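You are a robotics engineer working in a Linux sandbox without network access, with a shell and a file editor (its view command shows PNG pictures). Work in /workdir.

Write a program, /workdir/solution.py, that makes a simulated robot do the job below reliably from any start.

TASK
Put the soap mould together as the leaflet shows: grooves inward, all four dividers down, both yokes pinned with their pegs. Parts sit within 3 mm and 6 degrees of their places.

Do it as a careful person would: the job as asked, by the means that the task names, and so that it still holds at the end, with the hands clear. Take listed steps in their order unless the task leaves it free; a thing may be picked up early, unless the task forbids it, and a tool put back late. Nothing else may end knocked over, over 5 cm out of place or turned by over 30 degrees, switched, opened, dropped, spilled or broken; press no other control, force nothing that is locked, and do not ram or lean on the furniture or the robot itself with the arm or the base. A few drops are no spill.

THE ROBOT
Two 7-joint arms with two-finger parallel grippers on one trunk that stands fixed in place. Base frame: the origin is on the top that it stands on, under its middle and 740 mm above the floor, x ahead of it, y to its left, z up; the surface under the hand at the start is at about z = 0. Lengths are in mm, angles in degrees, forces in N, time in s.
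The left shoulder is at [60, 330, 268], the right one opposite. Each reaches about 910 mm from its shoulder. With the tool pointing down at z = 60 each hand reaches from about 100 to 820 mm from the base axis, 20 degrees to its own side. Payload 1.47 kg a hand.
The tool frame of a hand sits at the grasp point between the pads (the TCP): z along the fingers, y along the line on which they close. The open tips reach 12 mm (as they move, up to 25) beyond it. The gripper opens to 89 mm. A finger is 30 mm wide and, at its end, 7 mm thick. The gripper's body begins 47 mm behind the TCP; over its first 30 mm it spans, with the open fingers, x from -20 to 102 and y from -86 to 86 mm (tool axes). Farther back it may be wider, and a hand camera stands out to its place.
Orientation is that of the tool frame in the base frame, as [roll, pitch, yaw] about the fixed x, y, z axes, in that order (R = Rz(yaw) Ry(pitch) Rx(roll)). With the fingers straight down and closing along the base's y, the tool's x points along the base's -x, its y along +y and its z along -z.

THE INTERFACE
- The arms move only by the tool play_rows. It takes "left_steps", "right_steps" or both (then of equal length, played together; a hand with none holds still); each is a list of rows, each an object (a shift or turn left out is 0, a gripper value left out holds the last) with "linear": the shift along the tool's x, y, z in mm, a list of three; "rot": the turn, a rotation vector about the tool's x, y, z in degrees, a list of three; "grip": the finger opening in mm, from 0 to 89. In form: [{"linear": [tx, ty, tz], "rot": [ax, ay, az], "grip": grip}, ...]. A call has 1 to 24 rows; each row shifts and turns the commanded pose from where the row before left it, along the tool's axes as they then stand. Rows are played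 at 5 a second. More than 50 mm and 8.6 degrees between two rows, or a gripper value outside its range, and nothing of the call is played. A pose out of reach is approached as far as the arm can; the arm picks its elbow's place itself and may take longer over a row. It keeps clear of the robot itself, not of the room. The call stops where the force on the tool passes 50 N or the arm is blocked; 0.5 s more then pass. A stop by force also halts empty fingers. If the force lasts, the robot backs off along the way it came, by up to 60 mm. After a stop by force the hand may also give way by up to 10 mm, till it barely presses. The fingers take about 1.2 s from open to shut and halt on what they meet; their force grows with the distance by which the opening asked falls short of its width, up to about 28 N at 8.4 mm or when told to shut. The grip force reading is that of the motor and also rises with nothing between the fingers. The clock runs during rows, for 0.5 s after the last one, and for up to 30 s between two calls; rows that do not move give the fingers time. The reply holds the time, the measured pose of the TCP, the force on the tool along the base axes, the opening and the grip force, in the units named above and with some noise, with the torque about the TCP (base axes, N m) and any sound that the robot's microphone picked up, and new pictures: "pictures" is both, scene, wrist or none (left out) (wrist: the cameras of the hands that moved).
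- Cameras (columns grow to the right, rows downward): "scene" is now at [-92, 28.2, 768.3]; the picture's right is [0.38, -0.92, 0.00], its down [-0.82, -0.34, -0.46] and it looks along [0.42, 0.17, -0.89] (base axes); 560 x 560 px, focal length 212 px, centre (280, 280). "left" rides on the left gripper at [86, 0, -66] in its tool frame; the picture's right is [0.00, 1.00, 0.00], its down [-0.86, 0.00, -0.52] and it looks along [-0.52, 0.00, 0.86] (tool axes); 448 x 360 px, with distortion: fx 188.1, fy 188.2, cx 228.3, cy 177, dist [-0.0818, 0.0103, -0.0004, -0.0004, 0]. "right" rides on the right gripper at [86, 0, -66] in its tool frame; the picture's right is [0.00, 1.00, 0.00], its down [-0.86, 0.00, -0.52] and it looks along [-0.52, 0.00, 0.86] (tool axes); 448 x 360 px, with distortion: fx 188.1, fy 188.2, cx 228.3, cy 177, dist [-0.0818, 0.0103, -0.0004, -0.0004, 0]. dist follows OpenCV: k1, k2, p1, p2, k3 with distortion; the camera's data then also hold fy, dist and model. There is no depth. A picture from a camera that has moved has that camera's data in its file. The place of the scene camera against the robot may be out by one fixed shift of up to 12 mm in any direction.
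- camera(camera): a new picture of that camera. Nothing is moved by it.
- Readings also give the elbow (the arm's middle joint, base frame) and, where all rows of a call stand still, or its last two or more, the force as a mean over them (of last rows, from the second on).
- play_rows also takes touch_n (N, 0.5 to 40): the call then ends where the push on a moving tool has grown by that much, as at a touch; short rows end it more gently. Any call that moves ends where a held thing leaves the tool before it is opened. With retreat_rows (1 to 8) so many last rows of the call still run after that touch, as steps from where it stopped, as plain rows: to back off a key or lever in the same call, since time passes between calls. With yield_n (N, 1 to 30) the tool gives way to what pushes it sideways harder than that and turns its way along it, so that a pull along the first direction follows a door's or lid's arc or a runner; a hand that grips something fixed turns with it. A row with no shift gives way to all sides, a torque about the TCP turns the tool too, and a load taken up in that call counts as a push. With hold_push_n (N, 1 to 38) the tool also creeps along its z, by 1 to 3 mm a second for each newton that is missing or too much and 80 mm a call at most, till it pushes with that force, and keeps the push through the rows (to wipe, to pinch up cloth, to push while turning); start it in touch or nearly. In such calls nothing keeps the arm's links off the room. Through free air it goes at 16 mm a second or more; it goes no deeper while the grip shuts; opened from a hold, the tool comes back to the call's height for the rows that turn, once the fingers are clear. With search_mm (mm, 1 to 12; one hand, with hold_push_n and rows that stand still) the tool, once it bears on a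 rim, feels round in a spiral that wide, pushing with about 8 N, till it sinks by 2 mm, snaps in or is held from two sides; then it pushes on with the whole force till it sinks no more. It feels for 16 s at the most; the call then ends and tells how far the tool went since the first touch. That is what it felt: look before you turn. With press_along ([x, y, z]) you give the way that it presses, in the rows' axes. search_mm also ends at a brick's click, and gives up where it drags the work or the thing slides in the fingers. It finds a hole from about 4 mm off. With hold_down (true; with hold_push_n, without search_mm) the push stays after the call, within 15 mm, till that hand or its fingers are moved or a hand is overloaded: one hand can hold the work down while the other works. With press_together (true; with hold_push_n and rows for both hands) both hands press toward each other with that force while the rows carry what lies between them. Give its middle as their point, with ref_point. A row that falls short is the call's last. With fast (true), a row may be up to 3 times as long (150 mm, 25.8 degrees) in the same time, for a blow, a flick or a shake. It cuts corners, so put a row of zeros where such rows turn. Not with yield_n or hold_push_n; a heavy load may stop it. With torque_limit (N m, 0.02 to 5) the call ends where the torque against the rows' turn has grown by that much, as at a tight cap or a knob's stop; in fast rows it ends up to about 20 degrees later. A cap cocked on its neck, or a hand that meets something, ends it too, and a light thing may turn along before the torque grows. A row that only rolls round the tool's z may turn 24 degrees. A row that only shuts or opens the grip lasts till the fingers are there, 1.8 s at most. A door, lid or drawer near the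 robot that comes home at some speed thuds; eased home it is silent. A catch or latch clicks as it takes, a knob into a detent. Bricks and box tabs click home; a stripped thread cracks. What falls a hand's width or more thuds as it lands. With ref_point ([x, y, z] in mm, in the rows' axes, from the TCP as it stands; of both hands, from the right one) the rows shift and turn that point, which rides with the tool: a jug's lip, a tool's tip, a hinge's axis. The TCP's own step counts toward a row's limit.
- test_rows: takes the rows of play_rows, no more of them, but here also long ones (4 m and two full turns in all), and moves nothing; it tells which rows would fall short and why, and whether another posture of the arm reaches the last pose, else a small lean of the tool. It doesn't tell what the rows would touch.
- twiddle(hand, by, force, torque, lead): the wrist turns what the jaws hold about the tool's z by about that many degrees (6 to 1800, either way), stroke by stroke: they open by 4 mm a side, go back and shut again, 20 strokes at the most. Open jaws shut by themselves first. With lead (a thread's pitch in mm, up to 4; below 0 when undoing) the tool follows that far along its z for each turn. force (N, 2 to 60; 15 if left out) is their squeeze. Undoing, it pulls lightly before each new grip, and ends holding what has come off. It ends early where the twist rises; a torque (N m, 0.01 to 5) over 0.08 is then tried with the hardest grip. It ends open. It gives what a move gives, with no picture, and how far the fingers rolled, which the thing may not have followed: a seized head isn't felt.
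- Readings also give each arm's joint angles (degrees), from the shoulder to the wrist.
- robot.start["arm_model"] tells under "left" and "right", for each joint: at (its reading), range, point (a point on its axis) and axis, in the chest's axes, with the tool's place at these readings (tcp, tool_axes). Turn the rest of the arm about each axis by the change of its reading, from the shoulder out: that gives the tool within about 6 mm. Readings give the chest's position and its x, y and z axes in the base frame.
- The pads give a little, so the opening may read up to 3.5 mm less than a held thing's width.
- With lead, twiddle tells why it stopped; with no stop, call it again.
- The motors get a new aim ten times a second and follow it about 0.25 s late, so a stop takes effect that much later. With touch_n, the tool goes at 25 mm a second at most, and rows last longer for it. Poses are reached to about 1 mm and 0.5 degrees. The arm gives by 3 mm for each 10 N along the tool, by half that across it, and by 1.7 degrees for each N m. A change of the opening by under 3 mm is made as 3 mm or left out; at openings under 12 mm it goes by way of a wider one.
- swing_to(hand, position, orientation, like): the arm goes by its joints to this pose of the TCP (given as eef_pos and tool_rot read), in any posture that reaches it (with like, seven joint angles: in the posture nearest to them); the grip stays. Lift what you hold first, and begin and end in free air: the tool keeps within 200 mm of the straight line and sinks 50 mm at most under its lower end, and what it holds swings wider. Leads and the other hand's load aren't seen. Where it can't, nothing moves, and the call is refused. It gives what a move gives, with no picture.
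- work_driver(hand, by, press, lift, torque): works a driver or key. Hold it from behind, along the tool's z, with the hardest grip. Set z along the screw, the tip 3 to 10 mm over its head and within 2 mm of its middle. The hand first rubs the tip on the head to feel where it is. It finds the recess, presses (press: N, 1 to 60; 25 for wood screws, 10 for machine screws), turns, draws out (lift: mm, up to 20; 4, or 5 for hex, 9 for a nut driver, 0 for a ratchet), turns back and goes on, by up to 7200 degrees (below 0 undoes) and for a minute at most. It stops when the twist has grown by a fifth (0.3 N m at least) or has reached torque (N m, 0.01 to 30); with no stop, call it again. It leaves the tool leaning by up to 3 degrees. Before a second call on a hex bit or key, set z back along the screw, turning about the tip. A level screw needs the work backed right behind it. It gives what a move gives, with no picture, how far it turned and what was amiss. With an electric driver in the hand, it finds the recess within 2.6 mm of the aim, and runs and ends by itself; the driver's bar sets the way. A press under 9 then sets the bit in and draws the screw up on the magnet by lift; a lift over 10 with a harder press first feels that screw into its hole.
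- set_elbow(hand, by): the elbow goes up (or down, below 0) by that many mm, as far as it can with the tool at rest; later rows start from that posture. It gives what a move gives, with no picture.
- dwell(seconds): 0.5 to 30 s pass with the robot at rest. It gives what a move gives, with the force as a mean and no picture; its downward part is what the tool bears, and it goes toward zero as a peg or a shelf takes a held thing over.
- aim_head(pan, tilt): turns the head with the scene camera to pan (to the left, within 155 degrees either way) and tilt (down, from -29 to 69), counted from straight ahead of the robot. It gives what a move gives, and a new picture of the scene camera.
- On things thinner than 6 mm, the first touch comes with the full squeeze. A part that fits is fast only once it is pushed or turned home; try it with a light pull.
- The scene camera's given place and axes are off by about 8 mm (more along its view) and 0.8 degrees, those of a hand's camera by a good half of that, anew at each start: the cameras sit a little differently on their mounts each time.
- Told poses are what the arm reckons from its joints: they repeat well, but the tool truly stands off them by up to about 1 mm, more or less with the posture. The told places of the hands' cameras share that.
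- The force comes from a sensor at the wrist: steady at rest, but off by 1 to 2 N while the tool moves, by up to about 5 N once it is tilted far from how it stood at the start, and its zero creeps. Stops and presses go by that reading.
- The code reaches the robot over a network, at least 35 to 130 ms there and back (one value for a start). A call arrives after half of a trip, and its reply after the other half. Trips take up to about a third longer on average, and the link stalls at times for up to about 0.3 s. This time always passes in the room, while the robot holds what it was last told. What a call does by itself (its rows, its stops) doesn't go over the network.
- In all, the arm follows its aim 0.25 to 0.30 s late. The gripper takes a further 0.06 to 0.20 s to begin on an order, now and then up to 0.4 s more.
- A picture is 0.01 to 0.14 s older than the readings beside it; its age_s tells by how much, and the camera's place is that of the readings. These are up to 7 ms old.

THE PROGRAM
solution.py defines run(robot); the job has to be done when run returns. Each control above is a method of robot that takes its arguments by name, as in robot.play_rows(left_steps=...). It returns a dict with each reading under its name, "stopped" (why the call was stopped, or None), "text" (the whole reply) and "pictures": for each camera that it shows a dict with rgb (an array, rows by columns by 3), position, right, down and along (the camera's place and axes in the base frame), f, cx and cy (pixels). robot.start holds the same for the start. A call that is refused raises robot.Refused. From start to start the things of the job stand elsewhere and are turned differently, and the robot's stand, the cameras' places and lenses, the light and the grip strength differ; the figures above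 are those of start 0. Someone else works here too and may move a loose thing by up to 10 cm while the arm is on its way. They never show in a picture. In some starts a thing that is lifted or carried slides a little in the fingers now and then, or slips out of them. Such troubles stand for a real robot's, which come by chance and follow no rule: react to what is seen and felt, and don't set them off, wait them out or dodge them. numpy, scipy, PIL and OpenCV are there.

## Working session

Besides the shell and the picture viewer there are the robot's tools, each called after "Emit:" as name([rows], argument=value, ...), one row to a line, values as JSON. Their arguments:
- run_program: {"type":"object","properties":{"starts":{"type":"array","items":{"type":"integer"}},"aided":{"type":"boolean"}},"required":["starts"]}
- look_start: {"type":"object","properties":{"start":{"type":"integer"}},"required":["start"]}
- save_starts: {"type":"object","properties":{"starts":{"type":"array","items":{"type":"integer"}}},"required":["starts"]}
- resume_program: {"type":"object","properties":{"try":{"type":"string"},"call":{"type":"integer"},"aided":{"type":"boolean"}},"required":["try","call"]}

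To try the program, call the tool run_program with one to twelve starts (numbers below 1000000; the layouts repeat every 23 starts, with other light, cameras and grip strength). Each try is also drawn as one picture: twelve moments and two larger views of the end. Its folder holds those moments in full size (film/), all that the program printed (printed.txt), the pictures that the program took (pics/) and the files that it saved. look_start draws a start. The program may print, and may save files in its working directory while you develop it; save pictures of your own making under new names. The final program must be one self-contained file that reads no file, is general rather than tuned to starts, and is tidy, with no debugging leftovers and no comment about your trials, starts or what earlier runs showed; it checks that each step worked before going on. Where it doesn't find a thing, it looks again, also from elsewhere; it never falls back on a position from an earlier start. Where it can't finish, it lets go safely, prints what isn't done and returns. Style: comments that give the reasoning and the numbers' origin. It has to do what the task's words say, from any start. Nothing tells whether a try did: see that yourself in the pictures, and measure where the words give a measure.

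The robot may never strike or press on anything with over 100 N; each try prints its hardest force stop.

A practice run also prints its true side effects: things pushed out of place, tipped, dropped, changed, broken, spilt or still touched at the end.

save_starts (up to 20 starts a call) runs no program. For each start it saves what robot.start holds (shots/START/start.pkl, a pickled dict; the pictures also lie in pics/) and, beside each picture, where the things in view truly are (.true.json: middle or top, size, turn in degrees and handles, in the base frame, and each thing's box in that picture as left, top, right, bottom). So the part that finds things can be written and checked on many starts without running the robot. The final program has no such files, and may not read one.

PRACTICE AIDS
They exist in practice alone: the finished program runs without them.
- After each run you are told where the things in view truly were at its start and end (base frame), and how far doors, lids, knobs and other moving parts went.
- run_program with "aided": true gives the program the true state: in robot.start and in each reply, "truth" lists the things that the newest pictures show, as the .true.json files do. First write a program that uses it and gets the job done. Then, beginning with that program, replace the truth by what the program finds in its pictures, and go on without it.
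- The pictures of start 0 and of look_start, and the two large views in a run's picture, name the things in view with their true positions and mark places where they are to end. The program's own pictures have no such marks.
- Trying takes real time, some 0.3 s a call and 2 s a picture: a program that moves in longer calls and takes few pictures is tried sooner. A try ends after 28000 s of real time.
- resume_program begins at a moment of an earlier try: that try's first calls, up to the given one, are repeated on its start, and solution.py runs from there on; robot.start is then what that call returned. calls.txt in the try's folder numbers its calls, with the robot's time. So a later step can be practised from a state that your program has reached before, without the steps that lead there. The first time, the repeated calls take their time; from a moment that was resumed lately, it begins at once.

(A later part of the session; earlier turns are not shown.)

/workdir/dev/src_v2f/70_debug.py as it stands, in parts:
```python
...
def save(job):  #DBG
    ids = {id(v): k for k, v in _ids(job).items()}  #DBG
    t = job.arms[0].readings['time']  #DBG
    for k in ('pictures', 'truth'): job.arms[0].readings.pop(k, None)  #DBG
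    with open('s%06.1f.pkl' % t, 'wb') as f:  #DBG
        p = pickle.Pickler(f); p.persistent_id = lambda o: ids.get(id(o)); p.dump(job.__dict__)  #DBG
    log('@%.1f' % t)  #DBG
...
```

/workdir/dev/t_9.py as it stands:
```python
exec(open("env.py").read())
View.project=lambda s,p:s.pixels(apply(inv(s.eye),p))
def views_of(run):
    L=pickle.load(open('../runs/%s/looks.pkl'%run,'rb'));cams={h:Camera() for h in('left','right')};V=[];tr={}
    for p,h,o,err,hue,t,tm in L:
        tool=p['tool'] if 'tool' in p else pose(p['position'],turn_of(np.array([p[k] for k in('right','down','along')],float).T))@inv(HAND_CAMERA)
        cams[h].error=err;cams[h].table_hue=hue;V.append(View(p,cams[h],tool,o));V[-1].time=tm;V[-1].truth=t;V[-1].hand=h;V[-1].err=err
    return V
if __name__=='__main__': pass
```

```bash
cd /workdir; cat src/65_plan* src/70_debug*; cat dev/build.sh dev/final.sh dev/ed.py dev/resume.sh
```

```text
# ---------------------------------------------------------------- the job
# What to do next: its cost with all that has to follow, the arm, the tool pose that it turns on, and the deed.
Step = collections.namedtuple('Step', 'cost arm goal do')
NO_STEP = Step(np.inf, None, None, None)
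# What the detours cost, in units of strain: standing a part up anew, passing it to the other hand,
# and merely laying it where there is more room.
STAND, PASS, LAY = 20, 30, 60
TIPPY = DIVIDER, PEG                            # these would hardly stay up by themselves


def cheaper(*steps):
    return min(steps, key=lambda step: step.cost)


class Job(Handling):
    def survey(self):
        """Find the table's extent and every part, and calibrate the hand cameras on them."""
        views = self.first_views()
        self.map_room(views)
        for arm in self.arms:
            # Look out toward the table's end on this side, and back from near the arm's foot.
            end = self.room.high[1] if arm.side > 0 else self.room.low[1]
            for xy in ((330, arm.side * 170), (250, arm.side * max(abs(end) - 220, 380))):
                views += self.look_at(xy, views)
        self.map_room(views)
        dividers = [Body(DIVIDER, slot, IN_HOLDER, self.holder) for slot in SLOTS]
        # The big things come first: they calibrate the cameras, and hide look-alikes of the small ones.
        for things in ([self.base, self.holder], [Body(s, shift(-999), ON_TABLE) for s in (SIDE, SIDE, YOKE, YOKE)],
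                       [Body(s, shift(-999), ON_TABLE) for s in (END, END, PEG, PEG)]):
            for body in things:
                self.bodies += family(body, dividers)
                if not self.find(body, views):
                    raise Trouble(f'the {body.shape.name} is not to be found')
            fit(views, self.bodies, self.furniture, (3, 2, 2), calibrate=True)
        self.map_room(views)
        log('room', self.room.low, self.room.high, [a.camera.error for a in self.arms])  #DBG

    def recover(self, body):
        """Look for a lost thing from all sides."""
        shape, near, views = body.shape, body.middle[:2], []
        for _ in range(4):
            views += self.look_at(near, views, CLOSE_HEIGHT)
        # A part may also be in its place or stuck at any height in it, and a divider back in its slot.
        homes = [(place, IN_MOULD[shape], self.base) for place in self.vacant(shape)]
        homes += [(slot, IN_HOLDER, self.holder) for slot in SLOTS if shape is DIVIDER]
        guesses = [body.T]
        for T, _, parent in homes:
            if norm((parent.T @ T)[:2, 3] - near) < 30:
                heights = np.arange(0, ENTRY[shape] if parent is self.base else 1, 3)
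                guesses += [shift(z=z) @ parent.T @ T for z in heights]
        if not self.find(body, views, guesses, near):
            raise Trouble(f'the {shape.name} is not to be found')
        self.just_found = body
        for (T, play, parent), twin in itertools.product(homes, twins(shape)):
            if body.parent is None and apart(shape, parent.T @ T @ twin, body.T) < 3.5:
                body.put(T, play, parent)

    def insertion(self, arm, shape, grasp):
        best = NO_STEP
        for place, twin in itertools.product(self.vacant(shape), twins(shape)) if grasp.seats else ():
            goal = self.base.T @ place @ twin @ grasp.T
            if goal[2, 2] < 0:
                cost = self.strain(arm, goal, grasp.opening, rise=ENTRY[shape] + 30)
                best = cheaper(best, Step(cost, arm, goal, functools.partial(self.insert, arm, place, twin)))
        return best

    def passing(self, giver, part, held):
        """The best way to hand a part to the other arm, which then has to be able to put it in."""
        taker, best, options = self.other(giver), NO_STEP, []
        for grasp in seating_grasps(part.shape):
            cost = grasp.cost + self.insertion(taker, part.shape, grasp).cost if grasp.cost < 10 else np.inf
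            gap = hands_apart(held, grasp) if cost < np.inf else 0
            if gap > 5:
                options.append((cost + 15 * np.exp(-gap / 8), grasp))
        for first, grasp in sorted(options, key=lambda o: o[0])[:4]:
            for T in meetings(held, grasp, giver.side):
                bulk = apply(T, skin(part.shape.bounds))
                cramped = bulk[:, 2].min() < 135 or any(b.distance(bulk).min() < 25 for b in self.furniture)
                if best.cost < first + 2 or cramped:
                    continue
                cost = first + self.strain(giver, T @ held.T, held.opening, part, 0) / 2
                for back in (0, 2 * HOVER):
                    if cost < best.cost:
                        cost += self.strain(taker, T @ grasp.T @ shift(z=-back), grasp.opening, part, 0) / 4
                if cost < best.cost:
                    (a, r), (b, s) = (arm.limbs(arm.posture(T @ g.T)) for arm, g in ((giver, held), (taker, grasp)))
                    if (cdist(a, b) - r[:, None] - s).min() > 30:
                        best = Step(cost, giver, T @ held.T, functools.partial(self.hand_over, giver, grasp, T))
        return best

    def setting(self, arm, part, held, rests, then):
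        """The best place to set a part down in one of these rests; `then` gives the cost of going on from there."""
        options, best, things = [], NO_STEP, [b for b in self.resting if b is not part and b.parent is None]
        spots = lattice((170, -440), (460, 441), 40).reshape(-1, 2)
        # Best is half the arm's reach, and the table's middle, where the other arm gets at it too.
        remote = ((norm(spots - arm.shoulder[:2]) - 380) / 130) ** 2 + np.abs(spots[:, 1]) / 150
        for rest, yaw in itertools.product(rests, range(0, 360, 30)):
            T = spin(z=yaw) @ rest
            T = shift(*-apply(T, part.shape.bounds.mean(0))[:2]) @ T
            # The hand has to come from above, leaning by 50 degrees at most.
            if (T @ held.T)[2, 2] < -0.64:
                outline = np.unique(np.round(apply(T, skin(part.shape.bounds, 35))[:, :2]), axis=0)
                space = self.space((spots[:, None] + outline).reshape(-1, 2), things).reshape(len(spots), -1).min(1)
                cost = 15 * np.exp(-space / 25) + remote
                options += [(c, shift(*xy) @ T) for c, xy, s in zip(cost, spots, space) if s > 15]
        for cost, T in sorted(options, key=lambda o: o[0])[:120]:
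            if cost + 3 < best.cost:
                # The finger tips may well meet the table a moment before the part does.
                cost += self.strain(arm, shift(z=4) @ T @ held.T, held.opening, part)
            if cost + 3 < best.cost:
                best = cheaper(best, Step(cost + then(T), arm, T @ held.T, functools.partial(self.put_down, arm, T)))
        return best

    def onward(self, arm, part, held, limit):
        """The best thing to do with a part that is held like this; detours dearer than the limit are left out."""
        shape = part.shape

        def taken_anew(T):
            return min((g.cost + self.strain(a, T @ g.T, g.opening, part) + self.insertion(a, shape, g).cost
                        for g in [g for g in seating_grasps(shape) if (T @ g.T)[2, 2] < 0][:6] for a in self.arms))

        detours = ((STAND + 25 * (shape in TIPPY), lambda: self.setting(arm, part, held, shape.rests[:1], taken_anew)),
                   (PASS + 20 * arm.misses * (arm.load is part), lambda: self.passing(arm, part, held)),
                   (LAY, lambda: self.setting(arm, part, held, all_rests(shape), lambda T: 0)))
        best = self.insertion(arm, shape, held)
        for price, detour in sorted(detours, key=lambda d: d[0]):
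            if price + 3 < min(limit, best.cost):
                step = detour()
                best = cheaper(best, step._replace(cost=step.cost + price))
        return best

    def pick(self, parts, grasps, limit):
        """The best choice of part, arm and grasp, counting all that has to follow."""
        best = NO_STEP._replace(cost=limit)
        options = [(grasp, part, arm) for part in parts for grasp in grasps(part) for arm in self.arms]
        for grasp, part, arm in sorted(options, key=lambda o: o[0].cost):
            goal, cost = part.world() @ grasp.T, grasp.cost
            if cost < best.cost and goal[2, 2] < -0.6 and abs(goal[2, 1]) < 0.6:
                cost += self.strain(arm, goal, grasp.opening, part)
                then = self.onward(arm, part, grasp, best.cost - cost) if cost < best.cost else NO_STEP
                deed = functools.partial(self.take, arm, part, grasp, [then.goal])
                best = cheaper(best, Step(cost + then.cost, arm, goal, deed))
        return best

    def plan(self, shape):
        self.strains.clear()
        for arm in self.arms:
            if arm.load:
                # A miss may have turned the part in the fingers, so it is taken anew;
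                # but what would hardly stay up by itself gets a second try first.
                tries = 2 if shape in TIPPY else 1
                held = arm.grasp._replace(T=inv(arm.load.in_hand), seats=arm.grasp.seats and arm.misses < tries)
                return self.onward(arm, arm.load, held, np.inf)
        parts = self.loose(shape)
        # A part that has fallen, or is caught in the mould, may be in the way of the others, so it goes first.
        fallen = [part for part in parts if abs(part.world()[2, 2]) < 0.95 or part.middle[2] > shape.size[2] / 2 + 6]
        seating = lambda part: seating_grasps(shape)
        any_way = lambda part: seating(part) + lifting_grasps(part, self.resting)
        for group, grasps, limit in ((fallen, any_way, LAY), (parts, seating, STAND), (parts, any_way, np.inf)):
            step = self.pick(group, grasps, limit)
            if step.do:
                break
        return step

    def assemble(self):
        """Go on, one deed at a time, from however things stand. With no mishap it takes 25 of them."""
        setbacks = collections.Counter()        # for each number of places still vacant
        doubted = set()                         # what the final look has already sent for a closer one
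        for _ in range(90):
            save(self)  #DBG
            lost = [b for b in self.bodies if b.lost]
            due = [shape for shape in STEPS if self.vacant(shape)]
            if lost:
                self.recover(lost[0])
            elif due:
                clock = time.time()  #DBG
                step = self.plan(due[0])
                log('plan', due[0].name, float(step.cost), step.do and (step.arm.name, step.do.func.__name__, step.goal[:3, 3], step.goal[:3, 2], yaw_of(step.goal)), '%.0fs' % (time.time() - clock))  #DBG
                if not step.do:
                    raise Trouble(f'no arm can get at the {due[0].name}')
                try:
                    step.do()
                except Trouble as trouble:
                    log('TROUBLE', trouble)  #DBG
                    left = sum(len(self.vacant(shape)) for shape in due)
                    setbacks[left] += 1
                    if setbacks[left] > 12:
                        raise
                    print(f'Trying again: {trouble}.')
                    step.arm.grudges.append(step.goal)
                self.just_found = None
            else:
                views = []
                for x in END_X:
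                    views += self.look_at(apply(self.base.T, (x / 2, 0, 0))[:2], views, CLOSE_HEIGHT)
                # The yokes hide the end blocks, but could not be pinned without them.
                showing = [b for shape in STEPS if shape is not END for b in self.mounted(shape)]
                self.inspect(views, [b for b in showing if b not in doubted])
                if all(b in doubted for b in self.bodies if b.lost):
                    return
                doubted.update(b for b in self.bodies if b.lost)
        raise Trouble('too many tries have failed')

    def give_up(self):
        """Put down what is held, where there is room or else right where it is, and take the hands away."""
        self.strains.clear()
        for arm in self.arms:
            with contextlib.suppress(Trouble):
                if arm.load:
                    held = arm.grasp._replace(T=inv(arm.load.in_hand))
                    step = self.setting(arm, arm.load, held, all_rests(arm.load.shape), lambda T: 0)
                    step.do and step.do()
            with contextlib.suppress(Trouble):
                if arm.load:
                    arm.lift(-arm.aim[2, 3], 5, touch_n=4)
                    self.let_go(arm)
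            arm.lift(max(0, CARRY_HEIGHT - arm.aim[2, 3]))


def run(robot):
    job = Job(robot)
    try:
        restore(job) or (  #DBG
        job.survey()
        )  #DBG
        job.assemble()
        print('The mould is put together.')
    except (Trouble, robot.Refused) as trouble:
        log('GIVE UP', trouble)  #DBG
        job.give_up()
        missing = [f'{len(job.vacant(shape))} x {shape.name}' for shape in STEPS if job.vacant(shape)]
        print(f'Not finished: {trouble}. Not in place: {", ".join(missing) or "nothing that could be seen"}.')
    finally:  #DBG
        dump()  #DBG


import pickle, time  #DBG
np.set_printoptions(precision=2, suppress=True, linewidth=200)  #DBG
KEPT = []; VERBOSE = False  #DBG
def log(*a):  #DBG
    open('log.txt', 'a').write(' '.join('%.2f' % x if isinstance(x, float) else str(x) for x in a) + '\n')  #DBG
def keep(view, traces):  #DBG
    im = cv2.resize((255 * (view.rgb / 255.) ** .7).astype(np.uint8), None, fx=2, fy=2, interpolation=cv2.INTER_CUBIC)  #DBG
    for e in traces:  #DBG
        r, q = e.residual()  #DBG
        for p, sp, rr, w in zip(view.pixels(q), e.span, r, e.weight):  #DBG
            c = (0, 200, 255) if w < .1 else (0, 255, 0) if abs(rr) < .7 else (255, 0, 0)  #DBG
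            a, b = (((p + k * sp + .5) * 2 - .5) * 16 for k in (-.12, .12))  #DBG
            cv2.line(im, tuple(a.astype(int).tolist()), tuple(b.astype(int).tolist()), c, 1, cv2.LINE_AA, 4)  #DBG
    KEPT.append(0)  #DBG
    cv2.imwrite('k%03d.jpg' % len(KEPT), im[:, :, ::-1]); return 'k%03d' % len(KEPT)  #DBG
LOOKS = []  #DBG
_look = Arm.look  #DBG
def look(self):  #DBG
    t = self.readings['time']; v = _look(self); p = dict(self.readings['pictures'][self.name], tool=v.tool)  #DBG
    LOOKS.append((p, self.name, self.opening, self.camera.error.copy(), self.camera.table_hue.copy(), self.readings.get('truth'), t))  #DBG
    return v  #DBG
Arm.look = look  #DBG
def dump():  #DBG
    pickle.dump(LOOKS, open('looks.pkl', 'wb'))  #DBG
RESUME = None  #DBG
def _ids(job):  #DBG
    d = {k: v for k, v in globals().items() if isinstance(v, (Shape, type))}  #DBG
    d.update(robot=job.arms[0].robot, ON_TABLE=ON_TABLE)  #DBG
    return d  #DBG
def save(job):  #DBG
    ids = {id(v): k for k, v in _ids(job).items()}  #DBG
    t = job.arms[0].readings['time']  #DBG
    for k in ('pictures', 'truth'): job.arms[0].readings.pop(k, None)  #DBG
    with open('s%06.1f.pkl' % t, 'wb') as f:  #DBG
        p = pickle.Pickler(f); p.persistent_id = lambda o: ids.get(id(o)); p.dump(job.__dict__)  #DBG
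    log('@%.1f' % t)  #DBG
def restore(job):  #DBG
    if not RESUME: return False  #DBG
    start = dict(job.arms[0].readings)  #DBG
    p = pickle.Unpickler(open(RESUME, 'rb')); p.persistent_load = _ids(job).get; job.__dict__.update(p.load())  #DBG
    job.arms[0].readings.update(start)  #DBG
    return True  #DBG
#!/bin/bash
cd /workdir; cat src/*.py "$@" > solution.py; python dev/lint.py
#!/bin/bash
# the program without any practice code
cd /workdir; cat $(ls src/*.py | grep -v debug) | grep -v '#DBG$' > solution.py; python dev/lint.py
import glob
def _f(f): return glob.glob('/workdir/src/'+f+'*')[0]
def sub(f,a,b,n=1):
    f=_f(f);s=open(f).read(); assert s.count(a)>=1,(f,a); assert n is None or s.count(a)==n,(f,a,s.count(a)); open(f,'w').write(s.replace(a,b))
def cut(f,a,b,new):
    f=_f(f);s=open(f).read(); i=s.index(a); k=s.index(b,i) if b else len(s); open(f,'w').write(s[:i]+new+s[k:])
#!/bin/bash
# resume.sh run time : build a solution that resumes at a saved state; prints the call number
cd /workdir; cat src/*.py > solution.py
f=$(printf "/workdir/runs/%s/s%06.1f.pkl" $1 $2); echo "RESUME = '$f'" >> solution.py
[ -n "$3" ] && cat $3 >> solution.py
awk -v t=$2 '$2+0<=t+0.25{c=$0} END{print c}' runs/$1/calls.txt; ls $f
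python dev/lint.py
```

```bash
cd /workdir; cat dev/pm.py; for s in 300 309 311; do echo == $s; cat runs/038_start$s/printed.txt; ls runs/038_start$s; ls runs/038_start$s/pics | wc -l; tail -3 runs/038_start$s/calls.txt; done; ls runs | tail -30
```

```text
# montage of a run's pictures: pm.py RUN first last [cols] [scale]  (indices into the sorted list; negative ok)
import sys,glob
from PIL import Image,ImageDraw
fs=sorted(glob.glob(f'/workdir/runs/{sys.argv[1]}/pics/*.png'),key=lambda f:int(f.split('/')[-1].split('_')[0]))
print(len(fs)); fs=fs[int(sys.argv[2]):int(sys.argv[3]) or None]
c=int(sys.argv[4]) if len(sys.argv)>4 else 4; s=float(sys.argv[5]) if len(sys.argv)>5 else 0.75
w,h=int(448*s),int(360*s); W=Image.new('RGB',(w*c,h*((len(fs)+c-1)//c)))
for i,f in enumerate(fs):
    im=Image.open(f).convert('RGB').point(lambda v:int(255*(v/255)**0.75)).resize((w,h),Image.LANCZOS); ImageDraw.Draw(im).text((3,3),f.split('/')[-1][:-4],fill='yellow'); W.paste(im,(w*(i%c),h*(i//c)))
W.save('/workdir/dev/pm.png')
== 300
Trying again: the grooved side has slipped out of the fingers.
Trying again: the grooved side did not go down.
Trying again: the divider has slipped out of the fingers.
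Not finished: no arm can get at the divider. Not in place: 1 x divider, 2 x yoke, 2 x peg.
calls.txt
film
film.png
pics
printed.txt
solution.py
120
373 681.9 s camera
374 684.0 s play_rows
375 685.2 s play_rows
== 309
Trying again: the mould does not show where it was.
Trying again: the end block did not go down.
Trying again: the mould does not show where it was.
Not finished: the mould base is not to be found. Not in place: 2 x end block, 4 x divider, 2 x yoke, 2 x peg.
calls.txt
film
film.png
pics
printed.txt
solution.py
174
409 983.5 s play_rows
410 985.1 s play_rows
411 986.5 s play_rows
== 311
Trying again: the grooved side has slipped out of the fingers.
Trying again: the divider has slipped out of the fingers.
Trying again: the fingers did not get hold of the divider.
Trying again: the fingers did not get hold of the divider.
Trying again: the fingers did not get hold of the divider.
Trying again: the divider holder does not show where it was.
Trying again: the fingers did not get hold of the divider.
Trying again: the fingers did not get hold of the divider.
Trying again: the fingers did not get hold of the divider.
Trying again: the fingers did not get hold of the divider.
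Trying again: the fingers did not get hold of the divider.
Trying again: the fingers did not get hold of the divider.
Trying again: the fingers did not get hold of the divider.
Trying again: the fingers did not get hold of the divider.
Trying again: the fingers did not get hold of the divider.
Trying again: the fingers did not get hold of the divider.
Trying again: the fingers did not get hold of the divider.
Trying again: the fingers did not get hold of the divider.
Trying again: the fingers did not get hold of the divider.
Trying again: the fingers did not get hold of the divider.
Trying again: the fingers did not get hold of the divider.
Trying again: the fingers did not get hold of the divider.
Trying again: the fingers did not get hold of the divider.
Trying again: the fingers did not get hold of the divider.
Not finished: the fingers did not get hold of the divider. Not in place: 1 x divider, 2 x yoke, 2 x peg.
calls.txt
film
film.png
pics
printed.txt
solution.py
334
1116 2281.4 s play_rows
1117 2282.9 s play_rows
1118 2284.1 s play_rows
037_start200
037_start201
037_start202
037_start203
037_start204
037_start205
037_start206
037_start207
037_start208
037_start209
037_start210
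037_start211
038_start300
038_start301
038_start302
038_start303
038_start304
038_start305
038_start306
038_start307
038_start308
038_start309
038_start310
038_start311
039_start309
040_start309
041_start309
042_start309
043_start309
044_start309
```

```bash
cd /workdir; cat dev/t_rec.py dev/x_drop.py dev/plan2.py dev/env.py dev/lg.sh dev/sm.sh dev/dr.sh
```

```text
exec(open("t_find.py").read().split("def one")[0])
class Out(Exception): pass
def cases(runs):
    C=[]
    for run in runs:
        txt=open('../runs/%s/log.txt'%run).read().split('\n@')[1:]
        for a,b in zip(txt,txt[1:]):
            if os.environ.get('ONLY','')+' has slipped' in a: C.append((run,float(b.split()[0])))
    return C
def one(c):
    run,t=c;j=state('../runs/%s/s%06.1f.pkl'%c);V=[v for v in views_of(run) if v.time>t+.1][:4];V0=list(V)
    for v in V: v.camera=[a for a in j.arms if a.name==v.hand][0].camera
    j.bodies=[b for b in j.bodies if b.shape];globals()['CHANCE']=np.random.default_rng(int(os.environ.get('SEED',0)))
    b=[b for b in j.bodies if b.lost][0];M=[];t0=time.time()
    def look_at(*a):
        if not V: raise Out
        return [V.pop(0)]
    j.look_at=look_at;globals()['log']=lambda *a:a[0]=='find' and M.append(a[2])
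    try: j.recover(b)
    except (Out,Trouble): pass
    T=[x for v in V0 for x in v.truth if SH.get(x['name']) is b.shape and all(norm(o.middle-x['centre'])>9 for o in j.resting if o is not b)]
    tr=min(T,key=lambda x:norm(x['centre']-b.middle)) if T else None
    s='%s %.0f %s %.2f err %s tilt %.0f/%s %.0fs'%(run[2:],t,b.shape.name,M[0],tr and round(norm(tr['centre']-b.middle)),np.degrees(np.arccos(b.world()[2,2].clip(-1,1))),tr and tr['tilt'],time.time()-t0)
    if PLAN and M[0]>MATCH:
        t0=time.time();b.lost=False;j.strains.clear();st=j.pick([b],lambda p:seating_grasps(p.shape)+lifting_grasps(p,j.resting),np.inf);s+=' plan %.0f %.0fs'%(st.cost,time.time()-t0)
    return s
_one=one
def one(c):
    try: return _one(c)
    except Exception as e: return '%s %s EXC %r 0 0 0 0 0 0'%(*c,e)
PLAN=os.environ.get('PLAN')
if __name__=='__main__':
  from multiprocessing import Pool
  cv2.setNumThreads(0)
  C=[(a.split(':')[0],float(a.split(':')[1])) for a in sys.argv[1:] if ':' in a]+cases([a for a in sys.argv[1:] if ':' not in a])
  for s in Pool(2).imap(one,C): print(s,flush=True)
_take = Handling.take; _insert = Handling.insert; _survey = Job.survey; DROPS = {}; RNG = [None]
def survey(self):
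    _survey(self); r = RNG[0] = np.random.default_rng(SEED + int(self.base.T[0, 3] * 7 + self.base.T[1, 3]) % 1000)
    for k in r.choice(12, NDROP, replace=False): DROPS[int(k)] = 'lift' if r.random() < .65 else 'way'
    log('DROPS', DROPS)
Job.survey = survey
def drop(arm, mode):
    r = RNG[0]; a = r.uniform(0, 2 * np.pi); t = r.uniform(0, 10)
    log('DROP', mode, arm.load.shape.name, arm.aim[:3, 3])
    arm.move(arm.aim @ spin(t * np.cos(a), t * np.sin(a)))
    arm.robot.play_rows(**{arm.name + '_steps': [{'grip': float(min(89, arm.grasp.width + 14))}]}); arm.robot.dwell(seconds=.6)
    arm.grip(0)
def count(self): return sum(len(self.mounted(s)) for s in STEPS)
def take(self, arm, part, grasp, later):
    _take(self, arm, part, grasp, later)
    if DROPS.get(count(self)) == 'lift':
        del DROPS[count(self)]; arm.lift(RNG[0].uniform(0, 40)); drop(arm, 'lift')
def insert(self, arm, place, twin):
    if DROPS.get(count(self)) == 'way':
        del DROPS[count(self)]; T = arm.aim.copy(); f = RNG[0].uniform(.2, .9)
        T[:3, 3] += f * ((self.base.T @ place)[:3, 3] - T[:3, 3]); T[2, 3] = CARRY_HEIGHT
        with contextlib.suppress(Trouble): self.travel(arm, T)
        drop(arm, 'way')
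    _insert(self, arm, place, twin)
Handling.take, Handling.insert = take, insert
SEED, NDROP = 1, 8
_assemble = Job.assemble
def assemble(self):
    import copy
    while True:
        try: return _assemble(self)
        except Trouble as t:
            due = [s for s in STEPS if self.vacant(s)]; log('FAILED', t)
            if not due or due[0] in (SIDE, END) or self.base.lost or self.holder.lost: raise
            shape = due[0]; self.give_up()
            P = self.loose(shape); part = ([p for p in P if p.lost] or sorted(P, key=lambda p: abs(p.world()[2, 2])))[0]
            if part.lost: self.bodies.remove(part)
            else: part.shape = globals().setdefault('SPARE' + shape.name, copy.copy(shape))
            place = self.vacant(shape)[0]
            for s in (shape, PEG) if shape is YOKE else (shape,): STEPS[s] = [p for p in STEPS[s] if norm(p[:2, 3] - place[:2, 3]) > 1]
Job.assemble = assemble
def count(self): return 12 - sum(len(self.vacant(s)) for s in STEPS)
exec(open("plan.py").read().split("if __name__")[0])
def topple(j,part,rng):
    sh=part.shape;at=part.middle[:2];yaw=yaw_of(part.world())
    for k in range(300):
        rest=sh.rests[rng.integers(1,len(sh.rests)) if rng.random()<.3 else 1]
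        if sh is SIDE: rest=sh.rests[rng.integers(1,3)]
        T=spin(z=yaw+rng.normal(0,15+k/5)+180*rng.integers(2)+(rng.uniform(0,360) if sh is PEG else 0))@rest
        T=shift(*(at+rng.normal(0,30+k/4,2)-apply(T,sh.bounds.mean(0))[:2]))@T
        pts=apply(T,skin(sh.bounds,8))
        if all(box_distance(apply(inv(b.world()),pts),b.shape.hull).min()>2 for b in j.bodies if b is not part) and np.minimum(pts[:,:2]-j.room.low,j.room.high-pts[:,:2]).min()>-15 and norm(pts[:,:2]).min()>45 and min(norm(pts[:,:2]-a.shoulder[:2]).min() for a in j.arms)>65:
            part.put(T,ON_TABLE);return
def one(d):
    s,j=setup(d);rng=np.random.default_rng(s+int(sys.argv[1]));t=time.time();out=[]
    for sh in STEPS:
        if not j.loose(sh): continue
        P=j.loose(sh);topple(j,P[rng.integers(len(P))],rng);simulate(j,out,[sh]);out.append('|')
    print(s,' '.join(out),'%.0fs'%(time.time()-t),flush=True)
DIRS=list({int(d.split("start")[1])%23:d for d in sorted(glob.glob("../runs/02[37]_start*"))}.values())
if __name__=="__main__": Pool(2).map(one,DIRS,1)
import glob,pickle,time,sys,os
for f in sorted(glob.glob('/workdir/src/*.py')): exec(compile(open(f).read(),f,'exec'))
from mont import bright,mont,load
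np.set_printoptions(precision=2,suppress=True,linewidth=160)
SH={'mould base':BASE,'grooved side':SIDE,'end block':END,'blue yoke':YOKE,'divider':DIVIDER,'divider holder':HOLDER,'locking peg':PEG}
def true_bodies(truth):
    B=[]
    for t in truth:
        if t['name'] in SH and not t['tilt']:
            y=t['yaw']+(90 if t['name'] in('end block','blue yoke','divider') else 0)
            B.append(Body(SH[t['name']],pose(t['centre'][:2]+[t['foot_top_z'][0]],(0,0,y)),(.5,.5,.05,.02,.02,.5)))
    return B
def draw(view,traces,s=3):
    im=cv2.resize(bright(view.rgb),None,fx=s,fy=s,interpolation=cv2.INTER_CUBIC)
    for e in traces:
        if e.view is not view: continue
        r,q=e.residual();uv=view.pixels(q)
        for p,sp,rr,w in zip(uv,e.span,r,e.weight):
            c=(0,255,0) if abs(rr)<.7 else (255,0,0)
            if w<.1:c=(0,200,255)
            a=((p-sp*.15+.5)*s-.5)*16;b=((p+sp*.15+.5)*s-.5)*16
            cv2.line(im,tuple(a.astype(int).tolist()),tuple(b.astype(int).tolist()),c,1,cv2.LINE_AA,4)
    return im
def survey_of(d):
    log,tr=pickle.load(open(d+'/survey.pkl','rb'))
    cams={h:Camera() for h in('left','right')};V=[]
    for c,p in log:
        if c!='scene':
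            V.append(View(p,cams[c],pose(p['position'],turn_of(np.array([p[k] for k in('right','down','along')],float).T))@inv(HAND_CAMERA),89));V[-1].hand=c
    return V,tr,cams
#!/bin/bash
# compact log
sed -e 's/array(//g; s/np.float64(//g; s/stopped in row/row/; s/  */ /g; s/\[ /[/g' /workdir/runs/$1/log.txt
#!/bin/bash
# summary of troubles in runs: sm.sh 023
for d in /workdir/runs/$1_start*; do echo "== $(basename $d) $(tail -1 $d/calls.txt | cut -d' ' -f1-3)"; sed -e 's/array(//g; s/np.float64(//g; s/  */ /g; s/\[ /[/g' $d/log.txt | awk '/^room/{r=1} /^@/{t=$1} /TROUBLE|GIVE|REFUSED|NOWAY|^ in |^ push|^over|^feel|^put|^take/{print t,$0;next} r&&/^find/{print t,$0}' | cut -c1-${2:-130}; done
#!/bin/bash
# one line per drop: dr.sh NNN
for d in /workdir/runs/$1_start*; do echo "== $(basename $d)"; bash /workdir/dev/lg.sh $(basename $d) | awk '/^room/{r=1} !r{next} /^@/{t=$1}
/^DROP /{if(s)print s; s=t" "$2" "$3":"; next}
/slipped/&&!d[t]++&&index(s,t)==1{next}
/^find/{for(i=2;i<5;i++) if($i~/^-?[01]\.[0-9][0-9]$/){s=s" "substr($2,1,1)$i;break}}
/^plan/&&s{match($0,/'"'"'(take|insert|hand_over|put_down|drag)'"'"'/); s=s" "substr($0,RSTART+1,1)}
/^TROUBLE|^FAILED|^GIVE/{if(!s)s=t; x=$0; sub(/TROUBLE (the )?/,"",x); s=s" <"substr(x,1,42)">"}
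/^ placed/&&s{print s; s=""} END{if(s)print s}'; done
```

```bash
cd /workdir; python dev/pm.py 038_start311 -16 0 4 0.75; cp dev/pm.png dev/pm2.png; python dev/pm.py 038_start300 -8 0 4 0.75; nproc; free -g
```

```text
167
60
2
               total        used        free      shared  buff/cache   available
Mem:               3           0           3           0           0           3
Swap:              0           0           0
```

View /workdir/dev/pm2.png

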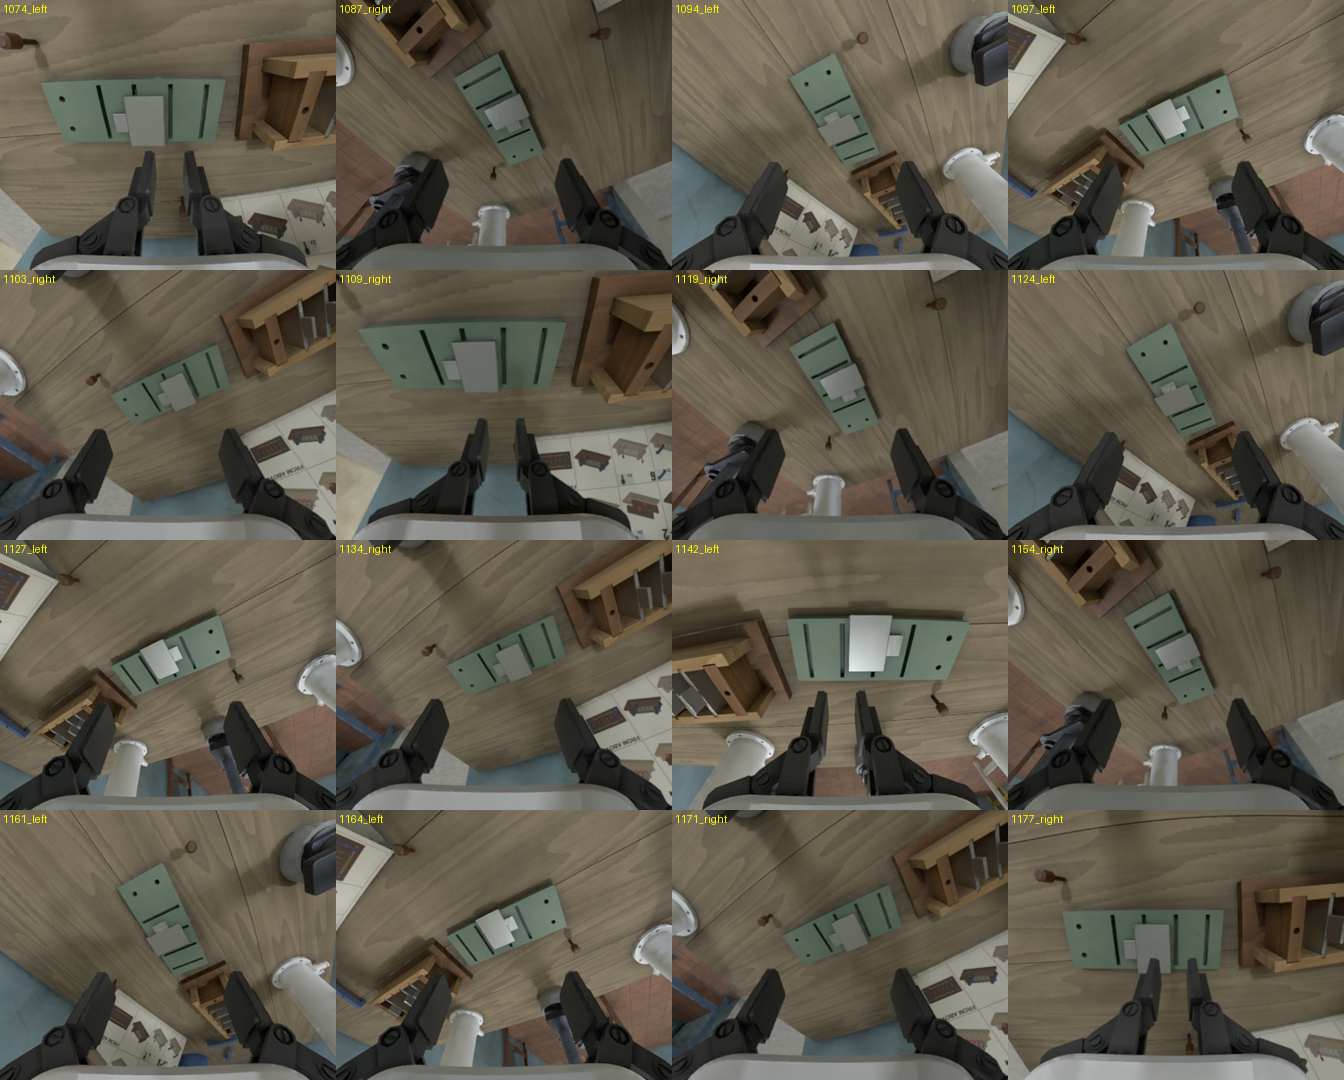

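View /workdir/dev/pm.png

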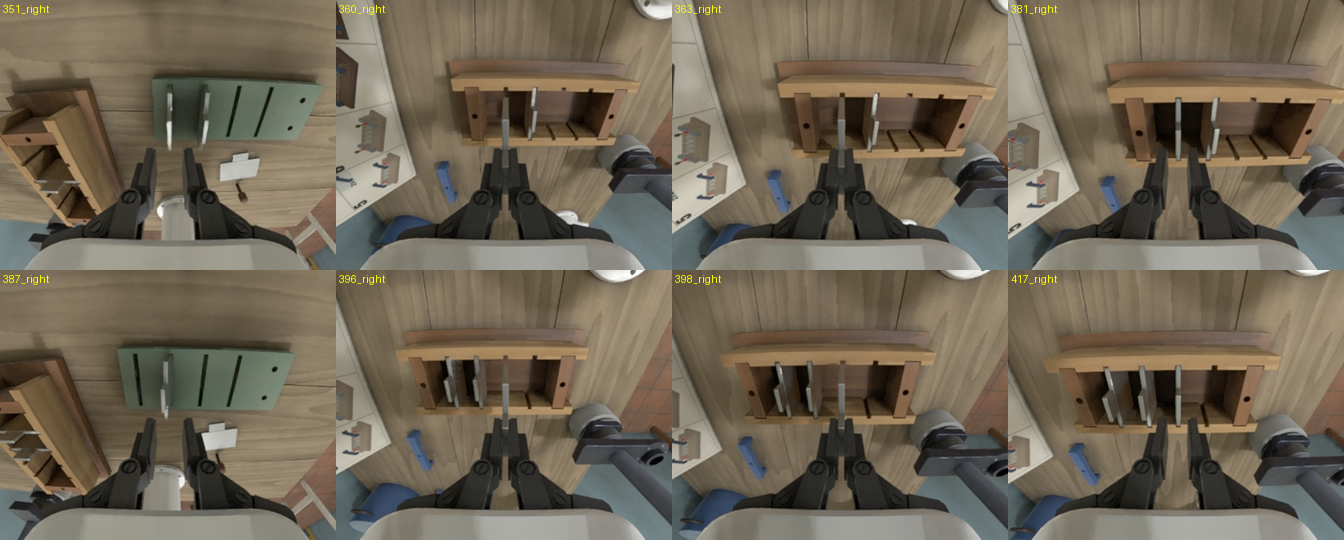

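```bash
cd /workdir; ls runs/038_start311/pics/*.png | xargs -n1 basename | sort -n | tr '\n' ' ' | sed 's/.png//g' | cut -c1-1100; echo; ls runs/038_start300/pics/*.png | xargs -n1 basename | sort -n | tr '\n' ' '| sed 's/.png//g'; echo; cat runs/038_start311/pics/1074_left.json; cat dev/plan.py dev/t_find.py
```

```text
000_left 000_right 000_scene 006_left 009_left 011_left 014_left 015_right 017_right 019_right 022_right 029_left 034_left 041_right 046_right 052_left 064_left 071_left 075_left 078_left 082_left 091_right 104_right 106_right 119_right 130_left 141_left 143_left 163_left 168_left 178_left 180_left 200_left 208_right 218_right 221_right 240_right 249_left 265_right 273_left 281_right 287_left 291_left 294_left 301_right 314_right 320_left 323_left 331_right 337_right 350_right 356_left 359_left 367_right 370_right 378_left 382_left 395_right 402_left 405_left 413_right 420_left 428_right 436_left 439_left 446_right 454_left 466_right 474_left 477_left 484_right 487_right 495_left 501_right 510_right 512_right 531_right 540_left 554_right 561_left 564_left 571_right 579_left 591_right 598_left 606_right 612_left 618_right 630_right 637_left 644_right 650_left 656_right 669_right 675_left 678_left 685_right 692_left 705_right 712_left 719_right 725_left 729_left 739_left 741_left 759_left 767_right 778_right 784_left 787_left 794_right 800_right 810_right 815_left 818_left 825_right 83

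000_left 000_right 000_scene 006_left 009_left 011_left 014_left 015_right 017_right 020_right 022_right 029_left 034_left 042_right 047_right 054_left 066_left 070_left 074_left 077_left 082_left 093_left 095_left 108_left 117_right 128_right 131_right 156_right 165_left 168_left 171_left 179_right 189_right 192_right 204_right 211_left 221_left 223_left 242_left 248_left 257_left 260_left 279_left 286_right 297_right 299_right 318_right 323_right 335_right 338_right 342_right 347_right 351_right 360_right 363_right 381_right 387_right 396_right 398_right 417_right 
{"position": [232.0, 65.0, 217.9], "right": [0.0681, 0.9977, -0.0001], "down": [0.8632, -0.0589, 0.5014], "along": [0.5003, -0.0342, -0.8652], "f": 188.1, "cx": 228.3, "cy": 177.0, "fy": 188.2, "dist": [-0.0818, 0.0103, -0.0004, -0.0004, 0], "model": "radial", "age_s": 0.027}exec(open("t_find.py").read().split("def one")[0])
class R: pass
def setup(d):
    s=int(d.split('start')[1]);f=sorted(glob.glob(d+'/s*.pkl'))[0];j=state(f);V=[v for v in views_of(d[8:]) if v.time<=float(f[-10:-4])+.1]
    for v in V: v.camera=[a for a in j.arms if a.name==v.hand][0].camera
    j.furniture=[];j.map_room(V)
    for a in j.arms: put(a,a.chain(a.berths[0])[0])
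    return s,j
def put(arm,T,joints=None):
    arm.aim=T;q=arm.posture(T,joints);arm.readings[arm.name+'_joint angles']=joints if q is None else q
    arm.readings[arm.name+'_eef_pos']=T[:3,3];arm.readings[arm.name+'_tool_rot']=Rotation.from_matrix(T[:3,:3]).as_euler('xyz',True)
def go(arm,way,goal=None): put(arm,arm.chain(way[-1])[0] if goal is None else goal,way[-1])
Arm.go=go
def hold(arm,part,g):
    part.put(np.eye(4),SAGGING,inv(g.T));arm.load=part;arm.grasp=g;arm.misses=0;arm.readings[arm.name+'_gripper_width']=g.width
def simulate(j,out,shapes=STEPS):
    for sh in shapes:
        for _ in range(14):
            if not j.loose(sh): break
            t=time.time();st=j.plan(sh);t=time.time()-t
            if not st.do:
                out.append('NO-%s %s'%(sh.name,[b.middle.round() for b in j.loose(sh) if not b.held]));j.bodies=[b for b in j.bodies if b not in j.loose(sh)]
                for a in j.arms: a.load=None
                break
            n=st.do.func.__name__;a=st.do.args;arm=st.arm
            if st.cost>8 or t>5: out.append('%s:%s%s %.0f(%.0fs)'%(sh.name[:3],arm.name[0],n[:4],st.cost,t))
            try:
                if n=='take':
                    j.travel(arm,above(st.goal,HOVER),[st.goal,*a[3]]);hold(arm,a[1],a[2])
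                    if not a[2].seats: out[-1]+='w%.0f'%a[2].width
                elif n=='insert':
                    j.travel(arm,shift(z=100)@st.goal,[st.goal]);put(arm,shift(z=50)@st.goal,arm.joints);arm.unload().put(a[1],IN_MOULD[sh],j.base)
                elif n=='put_down':
                    j.travel(arm,shift(z=HOVER)@st.goal,[st.goal]);put(arm,shift(z=50)@st.goal,arm.joints);arm.unload().put(a[1],ON_TABLE);out[-1]+='up%.0f'%a[1][2,2]
                else:
                    j.travel(arm,st.goal);tk=j.other(arm);G=a[2]@a[1].T;way=j.route(tk,G@shift(z=-140),arm.joints)
                    if not way: raise Trouble('taker')
                    tk.go(way,G);hold(tk,arm.load,a[1]);arm.load=None;put(arm,st.goal@shift(z=-140),arm.joints)
            except Trouble as e: out.append('!'+str(e));arm.grudges.append(st.goal)
def one(d):
    s,j=setup(d);out=[];t=time.time();simulate(j,out)
    print(s,' '.join(out),'%.0fs'%(time.time()-t),flush=True)
log=lambda *a:None
from multiprocessing import Pool
cv2.setNumThreads(0)
DIRS=list({int(d.split('start')[1])%23:d for d in sorted(glob.glob('../runs/02[37]_start*')) if not sys.argv[1:] or d.split('start')[1] in sys.argv[1:]}.values())
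if __name__=='__main__': Pool(2).map(one,DIRS,1)
exec(open("t_9.py").read().split("if __name__")[0])
class J: pass
_G=Grasp
class Grasp(_G):
    def __new__(c,*a): return _G.__new__(c,*(a if len(a)==5 else (*a[:3],a[2]+18,a[3])))
def state(f):
    ids={k:v for k,v in globals().items() if isinstance(v,(Shape,type))};ids.update(robot=None,ON_TABLE=ON_TABLE)
    p=pickle.Unpickler(open(f,'rb'));p.persistent_load=ids.get;j=Job.__new__(Job);j.__dict__.update(p.load());return j
def one(a):
    run,f=a;j=state(f);V=views_of(run);shape,was,n,k=j.dropped;V=V[n-k:n]
    b=Body(shape,was,ON_TABLE);B=j.bodies+[b];t=time.time();ch=Chart(V,j.room,was[:2,3],260)
    m=search(ch,b,B,[],True);fl=turn_hole_up(V,b);T=b.T;t1=time.time()-t;t=time.time();out=[]
    c=apply(T,shape.bounds.mean(0));tr=min((x for x in V[0].truth+V[1].truth if SH.get(x['name']) is shape),key=lambda x:norm(x['centre']-c))
    im=draw(V[0],trace(V[0],[b],B,2),2)
    for P in tumbles(V,shape,j.bodies,was[:2,3],60):
        b.put(P,FALLEN);mm=settle(V,b,B);out.append('%.2f/%.0f'%(mm,norm(apply(b.T,shape.bounds.mean(0))-tr['centre'])))
    print(run[4:],shape.name,'%.2f'%m,c-tr['centre'],'up',T[2,:3],tr['tilt'],fl,'%.0fs'%t1,'| part.',*out,'%.0fs'%(time.time()-t),flush=True)
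    uv=np.clip(V[0].project(c)*2,150,(746,570)).astype(int)
    return im[uv[1]-150:uv[1]+150,uv[0]-150:uv[0]+150]
if __name__=='__main__':
  from multiprocessing import Pool
  cv2.setNumThreads(0)
  mont(Pool(2).map(one,[(r,f) for r in sys.argv[1:] for f in sorted(glob.glob('../runs/%s/s*.pkl'%r))],1),6,'a.png')
```

```bash
cd /workdir; python dev/pm.py 038_start311 38 54 4 0.75; awk '$4=="camera"{printf "%s:%s ",$1,$2}' runs/038_start311/calls.txt | cut -c1-900; echo; awk '$4=="camera"{printf "%s:%s ",$1,$2}' runs/038_start300/calls.txt; echo;  awk '$4=="camera"{printf "%s:%s ",$1,$2}' runs/038_start309/calls.txt | cut -c1-600; cat dev/t_9.py | head -30
```

```text
167
5:8.9 7:11.3 9:14.5 11:18.2 12:18.7 14:20.4 16:22.9 18:26.6 23:38.3 27:45.9 33:55.1 37:61.8 42:99.0 51:114.7 57:124.6 60:128.7 63:134.9 66:139.9 73:159.1 84:177.9 86:184.2 97:203.2 106:221.2 116:236.8 118:240.7 136:266.1 141:272.9 150:284.9 152:289.3 170:315.4 177:329.4 187:345.6 189:350.1 207:376.9 215:391.8 230:420.5 238:435.0 245:449.0 251:458.9 254:471.0 257:474.8 263:505.1 275:526.6 281:537.5 284:541.0 291:554.3 297:569.1 309:592.6 315:604.8 318:608.3 325:622.6 328:634.5 335:646.9 339:666.3 351:691.8 358:703.7 361:707.2 368:720.0 375:739.5 382:756.9 390:772.7 393:776.2 400:789.9 407:812.3 419:836.9 426:850.8 429:855.0 436:867.7 439:880.1 446:893.4 452:913.4 461:929.2 463:934.2 481:961.0 490:983.2 503:1008.7 510:1023.4 513:1027.0 520:1038.9 527:1056.7 539:1081.7 546:1094.7 553:1107.6 559:1118.9 565:1134.5 577:1158.4 583:1169.1 590:1182.4 596:1193.8 602:1209.0 614:1230.7 620:1242.9 62

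5:9.6 7:12.1 9:15.4 11:19.1 12:19.5 14:21.9 16:25.3 18:29.0 23:40.0 27:46.2 34:56.2 38:62.2 43:99.9 53:116.5 56:120.7 59:126.3 62:130.8 66:142.8 75:158.7 77:163.8 88:182.8 95:195.8 105:213.3 107:218.5 129:263.6 137:277.9 140:281.4 143:286.2 150:308.2 159:324.2 161:330.6 172:350.1 179:362.8 188:376.4 190:381.5 208:407.4 213:416.7 222:430.1 224:434.7 242:461.4 249:474.2 259:491.5 261:496.7 279:523.4 284:530.7 295:550.0 298:554.1 302:561.5 306:567.4 310:576.1 319:593.5 321:597.6 339:624.6 344:633.4 353:649.9 355:654.7 373:681.9 
5:8.9 7:11.3 9:14.9 11:18.5 12:18.8 14:21.2 16:24.5 18:28.1 23:40.1 27:46.9 33:57.1 37:63.8 42:101.5 51:117.3 53:122.2 64:141.5 72:156.6 81:171.2 83:176.7 94:195.6 103:211.0 111:224.3 114:227.7 120:238.1 127:260.2 133:271.4 140:292.7 145:302.4 148:306.1 152:312.8 158:342.4 167:356.2 173:368.4 176:372.4 179:378.1 182:382.5 185:396.2 188:399.9 191:416.6 195:422.0 198:425.0 202:429.2 208:456.5 210:461.8 237:509.8 243:521.7 249:534.0 255:544.2 259:552.0 268:564.7 275:578.2 278:582.2 281:588.0 284:592.5 287:603.6 290:607.0 293:621.6 296:625.1 300:630.0 303:633.0 306:653.6 310:658.1 313:685.1 316:68
exec(open("env.py").read())
View.project=lambda s,p:s.pixels(apply(inv(s.eye),p))
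def views_of(run):
    L=pickle.load(open('../runs/%s/looks.pkl'%run,'rb'));cams={h:Camera() for h in('left','right')};V=[];tr={}
    for p,h,o,err,hue,t,tm in L:
        tool=p['tool'] if 'tool' in p else pose(p['position'],turn_of(np.array([p[k] for k in('right','down','along')],float).T))@inv(HAND_CAMERA)
        cams[h].error=err;cams[h].table_hue=hue;V.append(View(p,cams[h],tool,o));V[-1].time=tm;V[-1].truth=t;V[-1].hand=h;V[-1].err=err
    return V
if __name__=='__main__': pass
```

View /workdir/dev/pm.png

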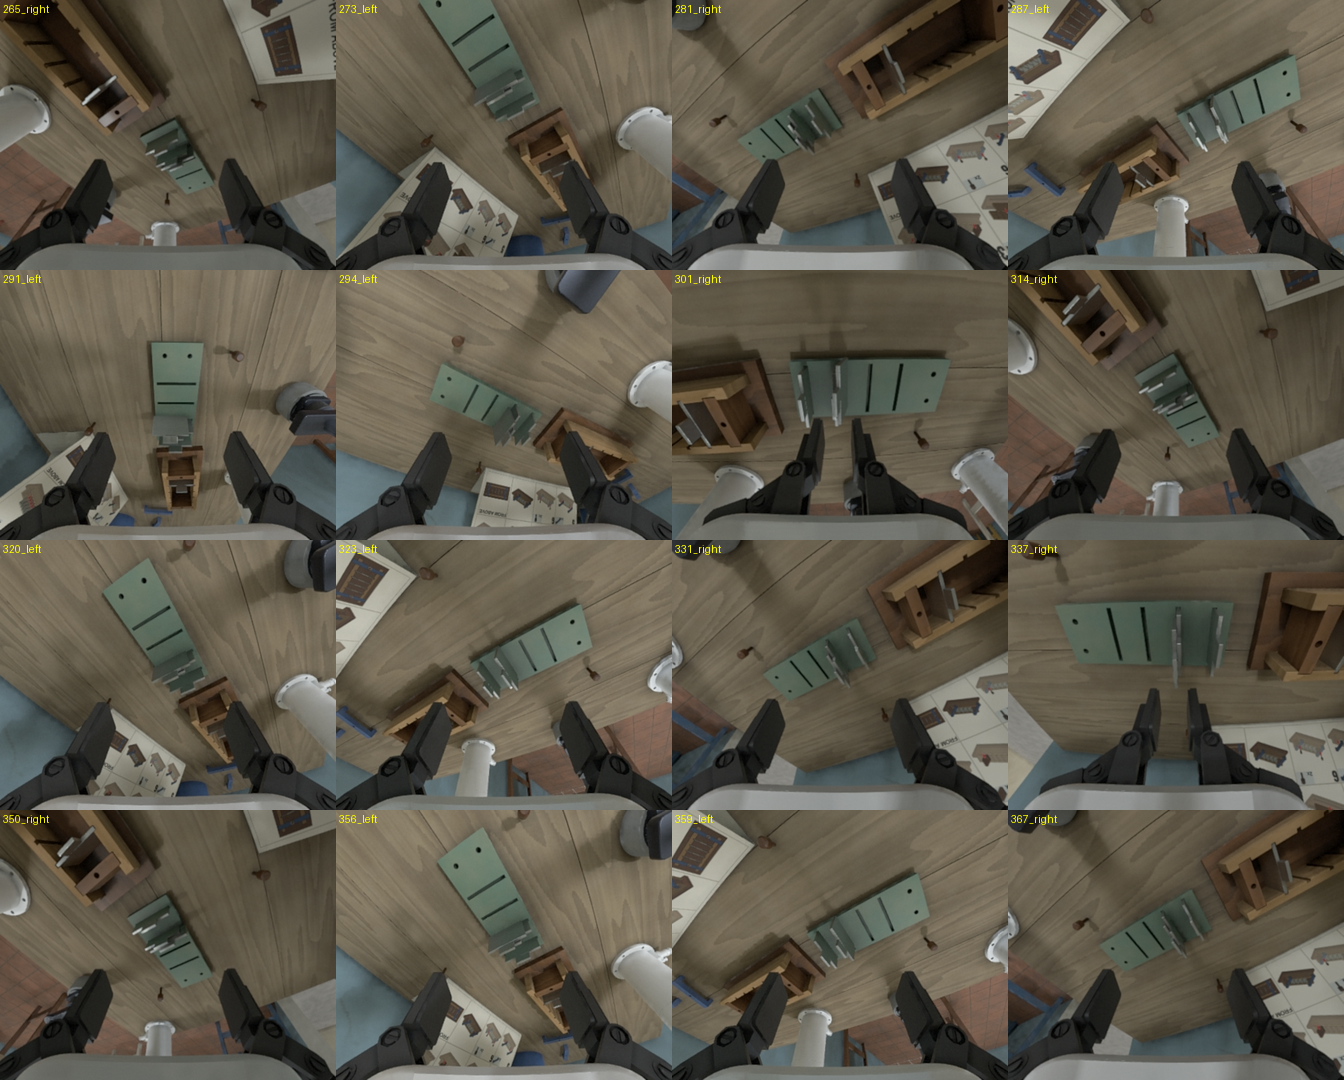

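```bash
cd /workdir; cat > dev/zoom.py <<'E'
# zoom.py RUN name:x:y ...   (crops of 120 px round x,y in the original picture)
import sys
from PIL import Image,ImageDraw
A=sys.argv[2:];c=min(4,len(A));S=330;W=Image.new('RGB',(S*c,S*((len(A)+c-1)//c)))
for i,a in enumerate(A):
    n,x,y=a.split(':');x=int(x);y=int(y)
    im=Image.open(f'/workdir/runs/{sys.argv[1]}/pics/{n}.png').convert('RGB').point(lambda v:int(255*(v/255)**0.7)).crop((x-65,y-65,x+65,y+65)).resize((S,S),Image.BICUBIC)
    ImageDraw.Draw(im).text((3,3),n,fill='yellow');W.paste(im,(S*(i%c),S*(i//c)))
W.save('/workdir/dev/pm.png')
E
python dev/zoom.py 038_start311 249_left:224:150 265_right:230:200 273_left:220:130 281_right:180:160 287_left:270:160 301_right:200:160 314_right:210:160 337_right:240:150; python - <<'E'
from PIL import Image
Image.open('/workdir/dev/pm.png').save('/workdir/dev/pm2.png')
E
python dev/pm.py 038_start311 54 86 8 0.4
```

```text
167
```

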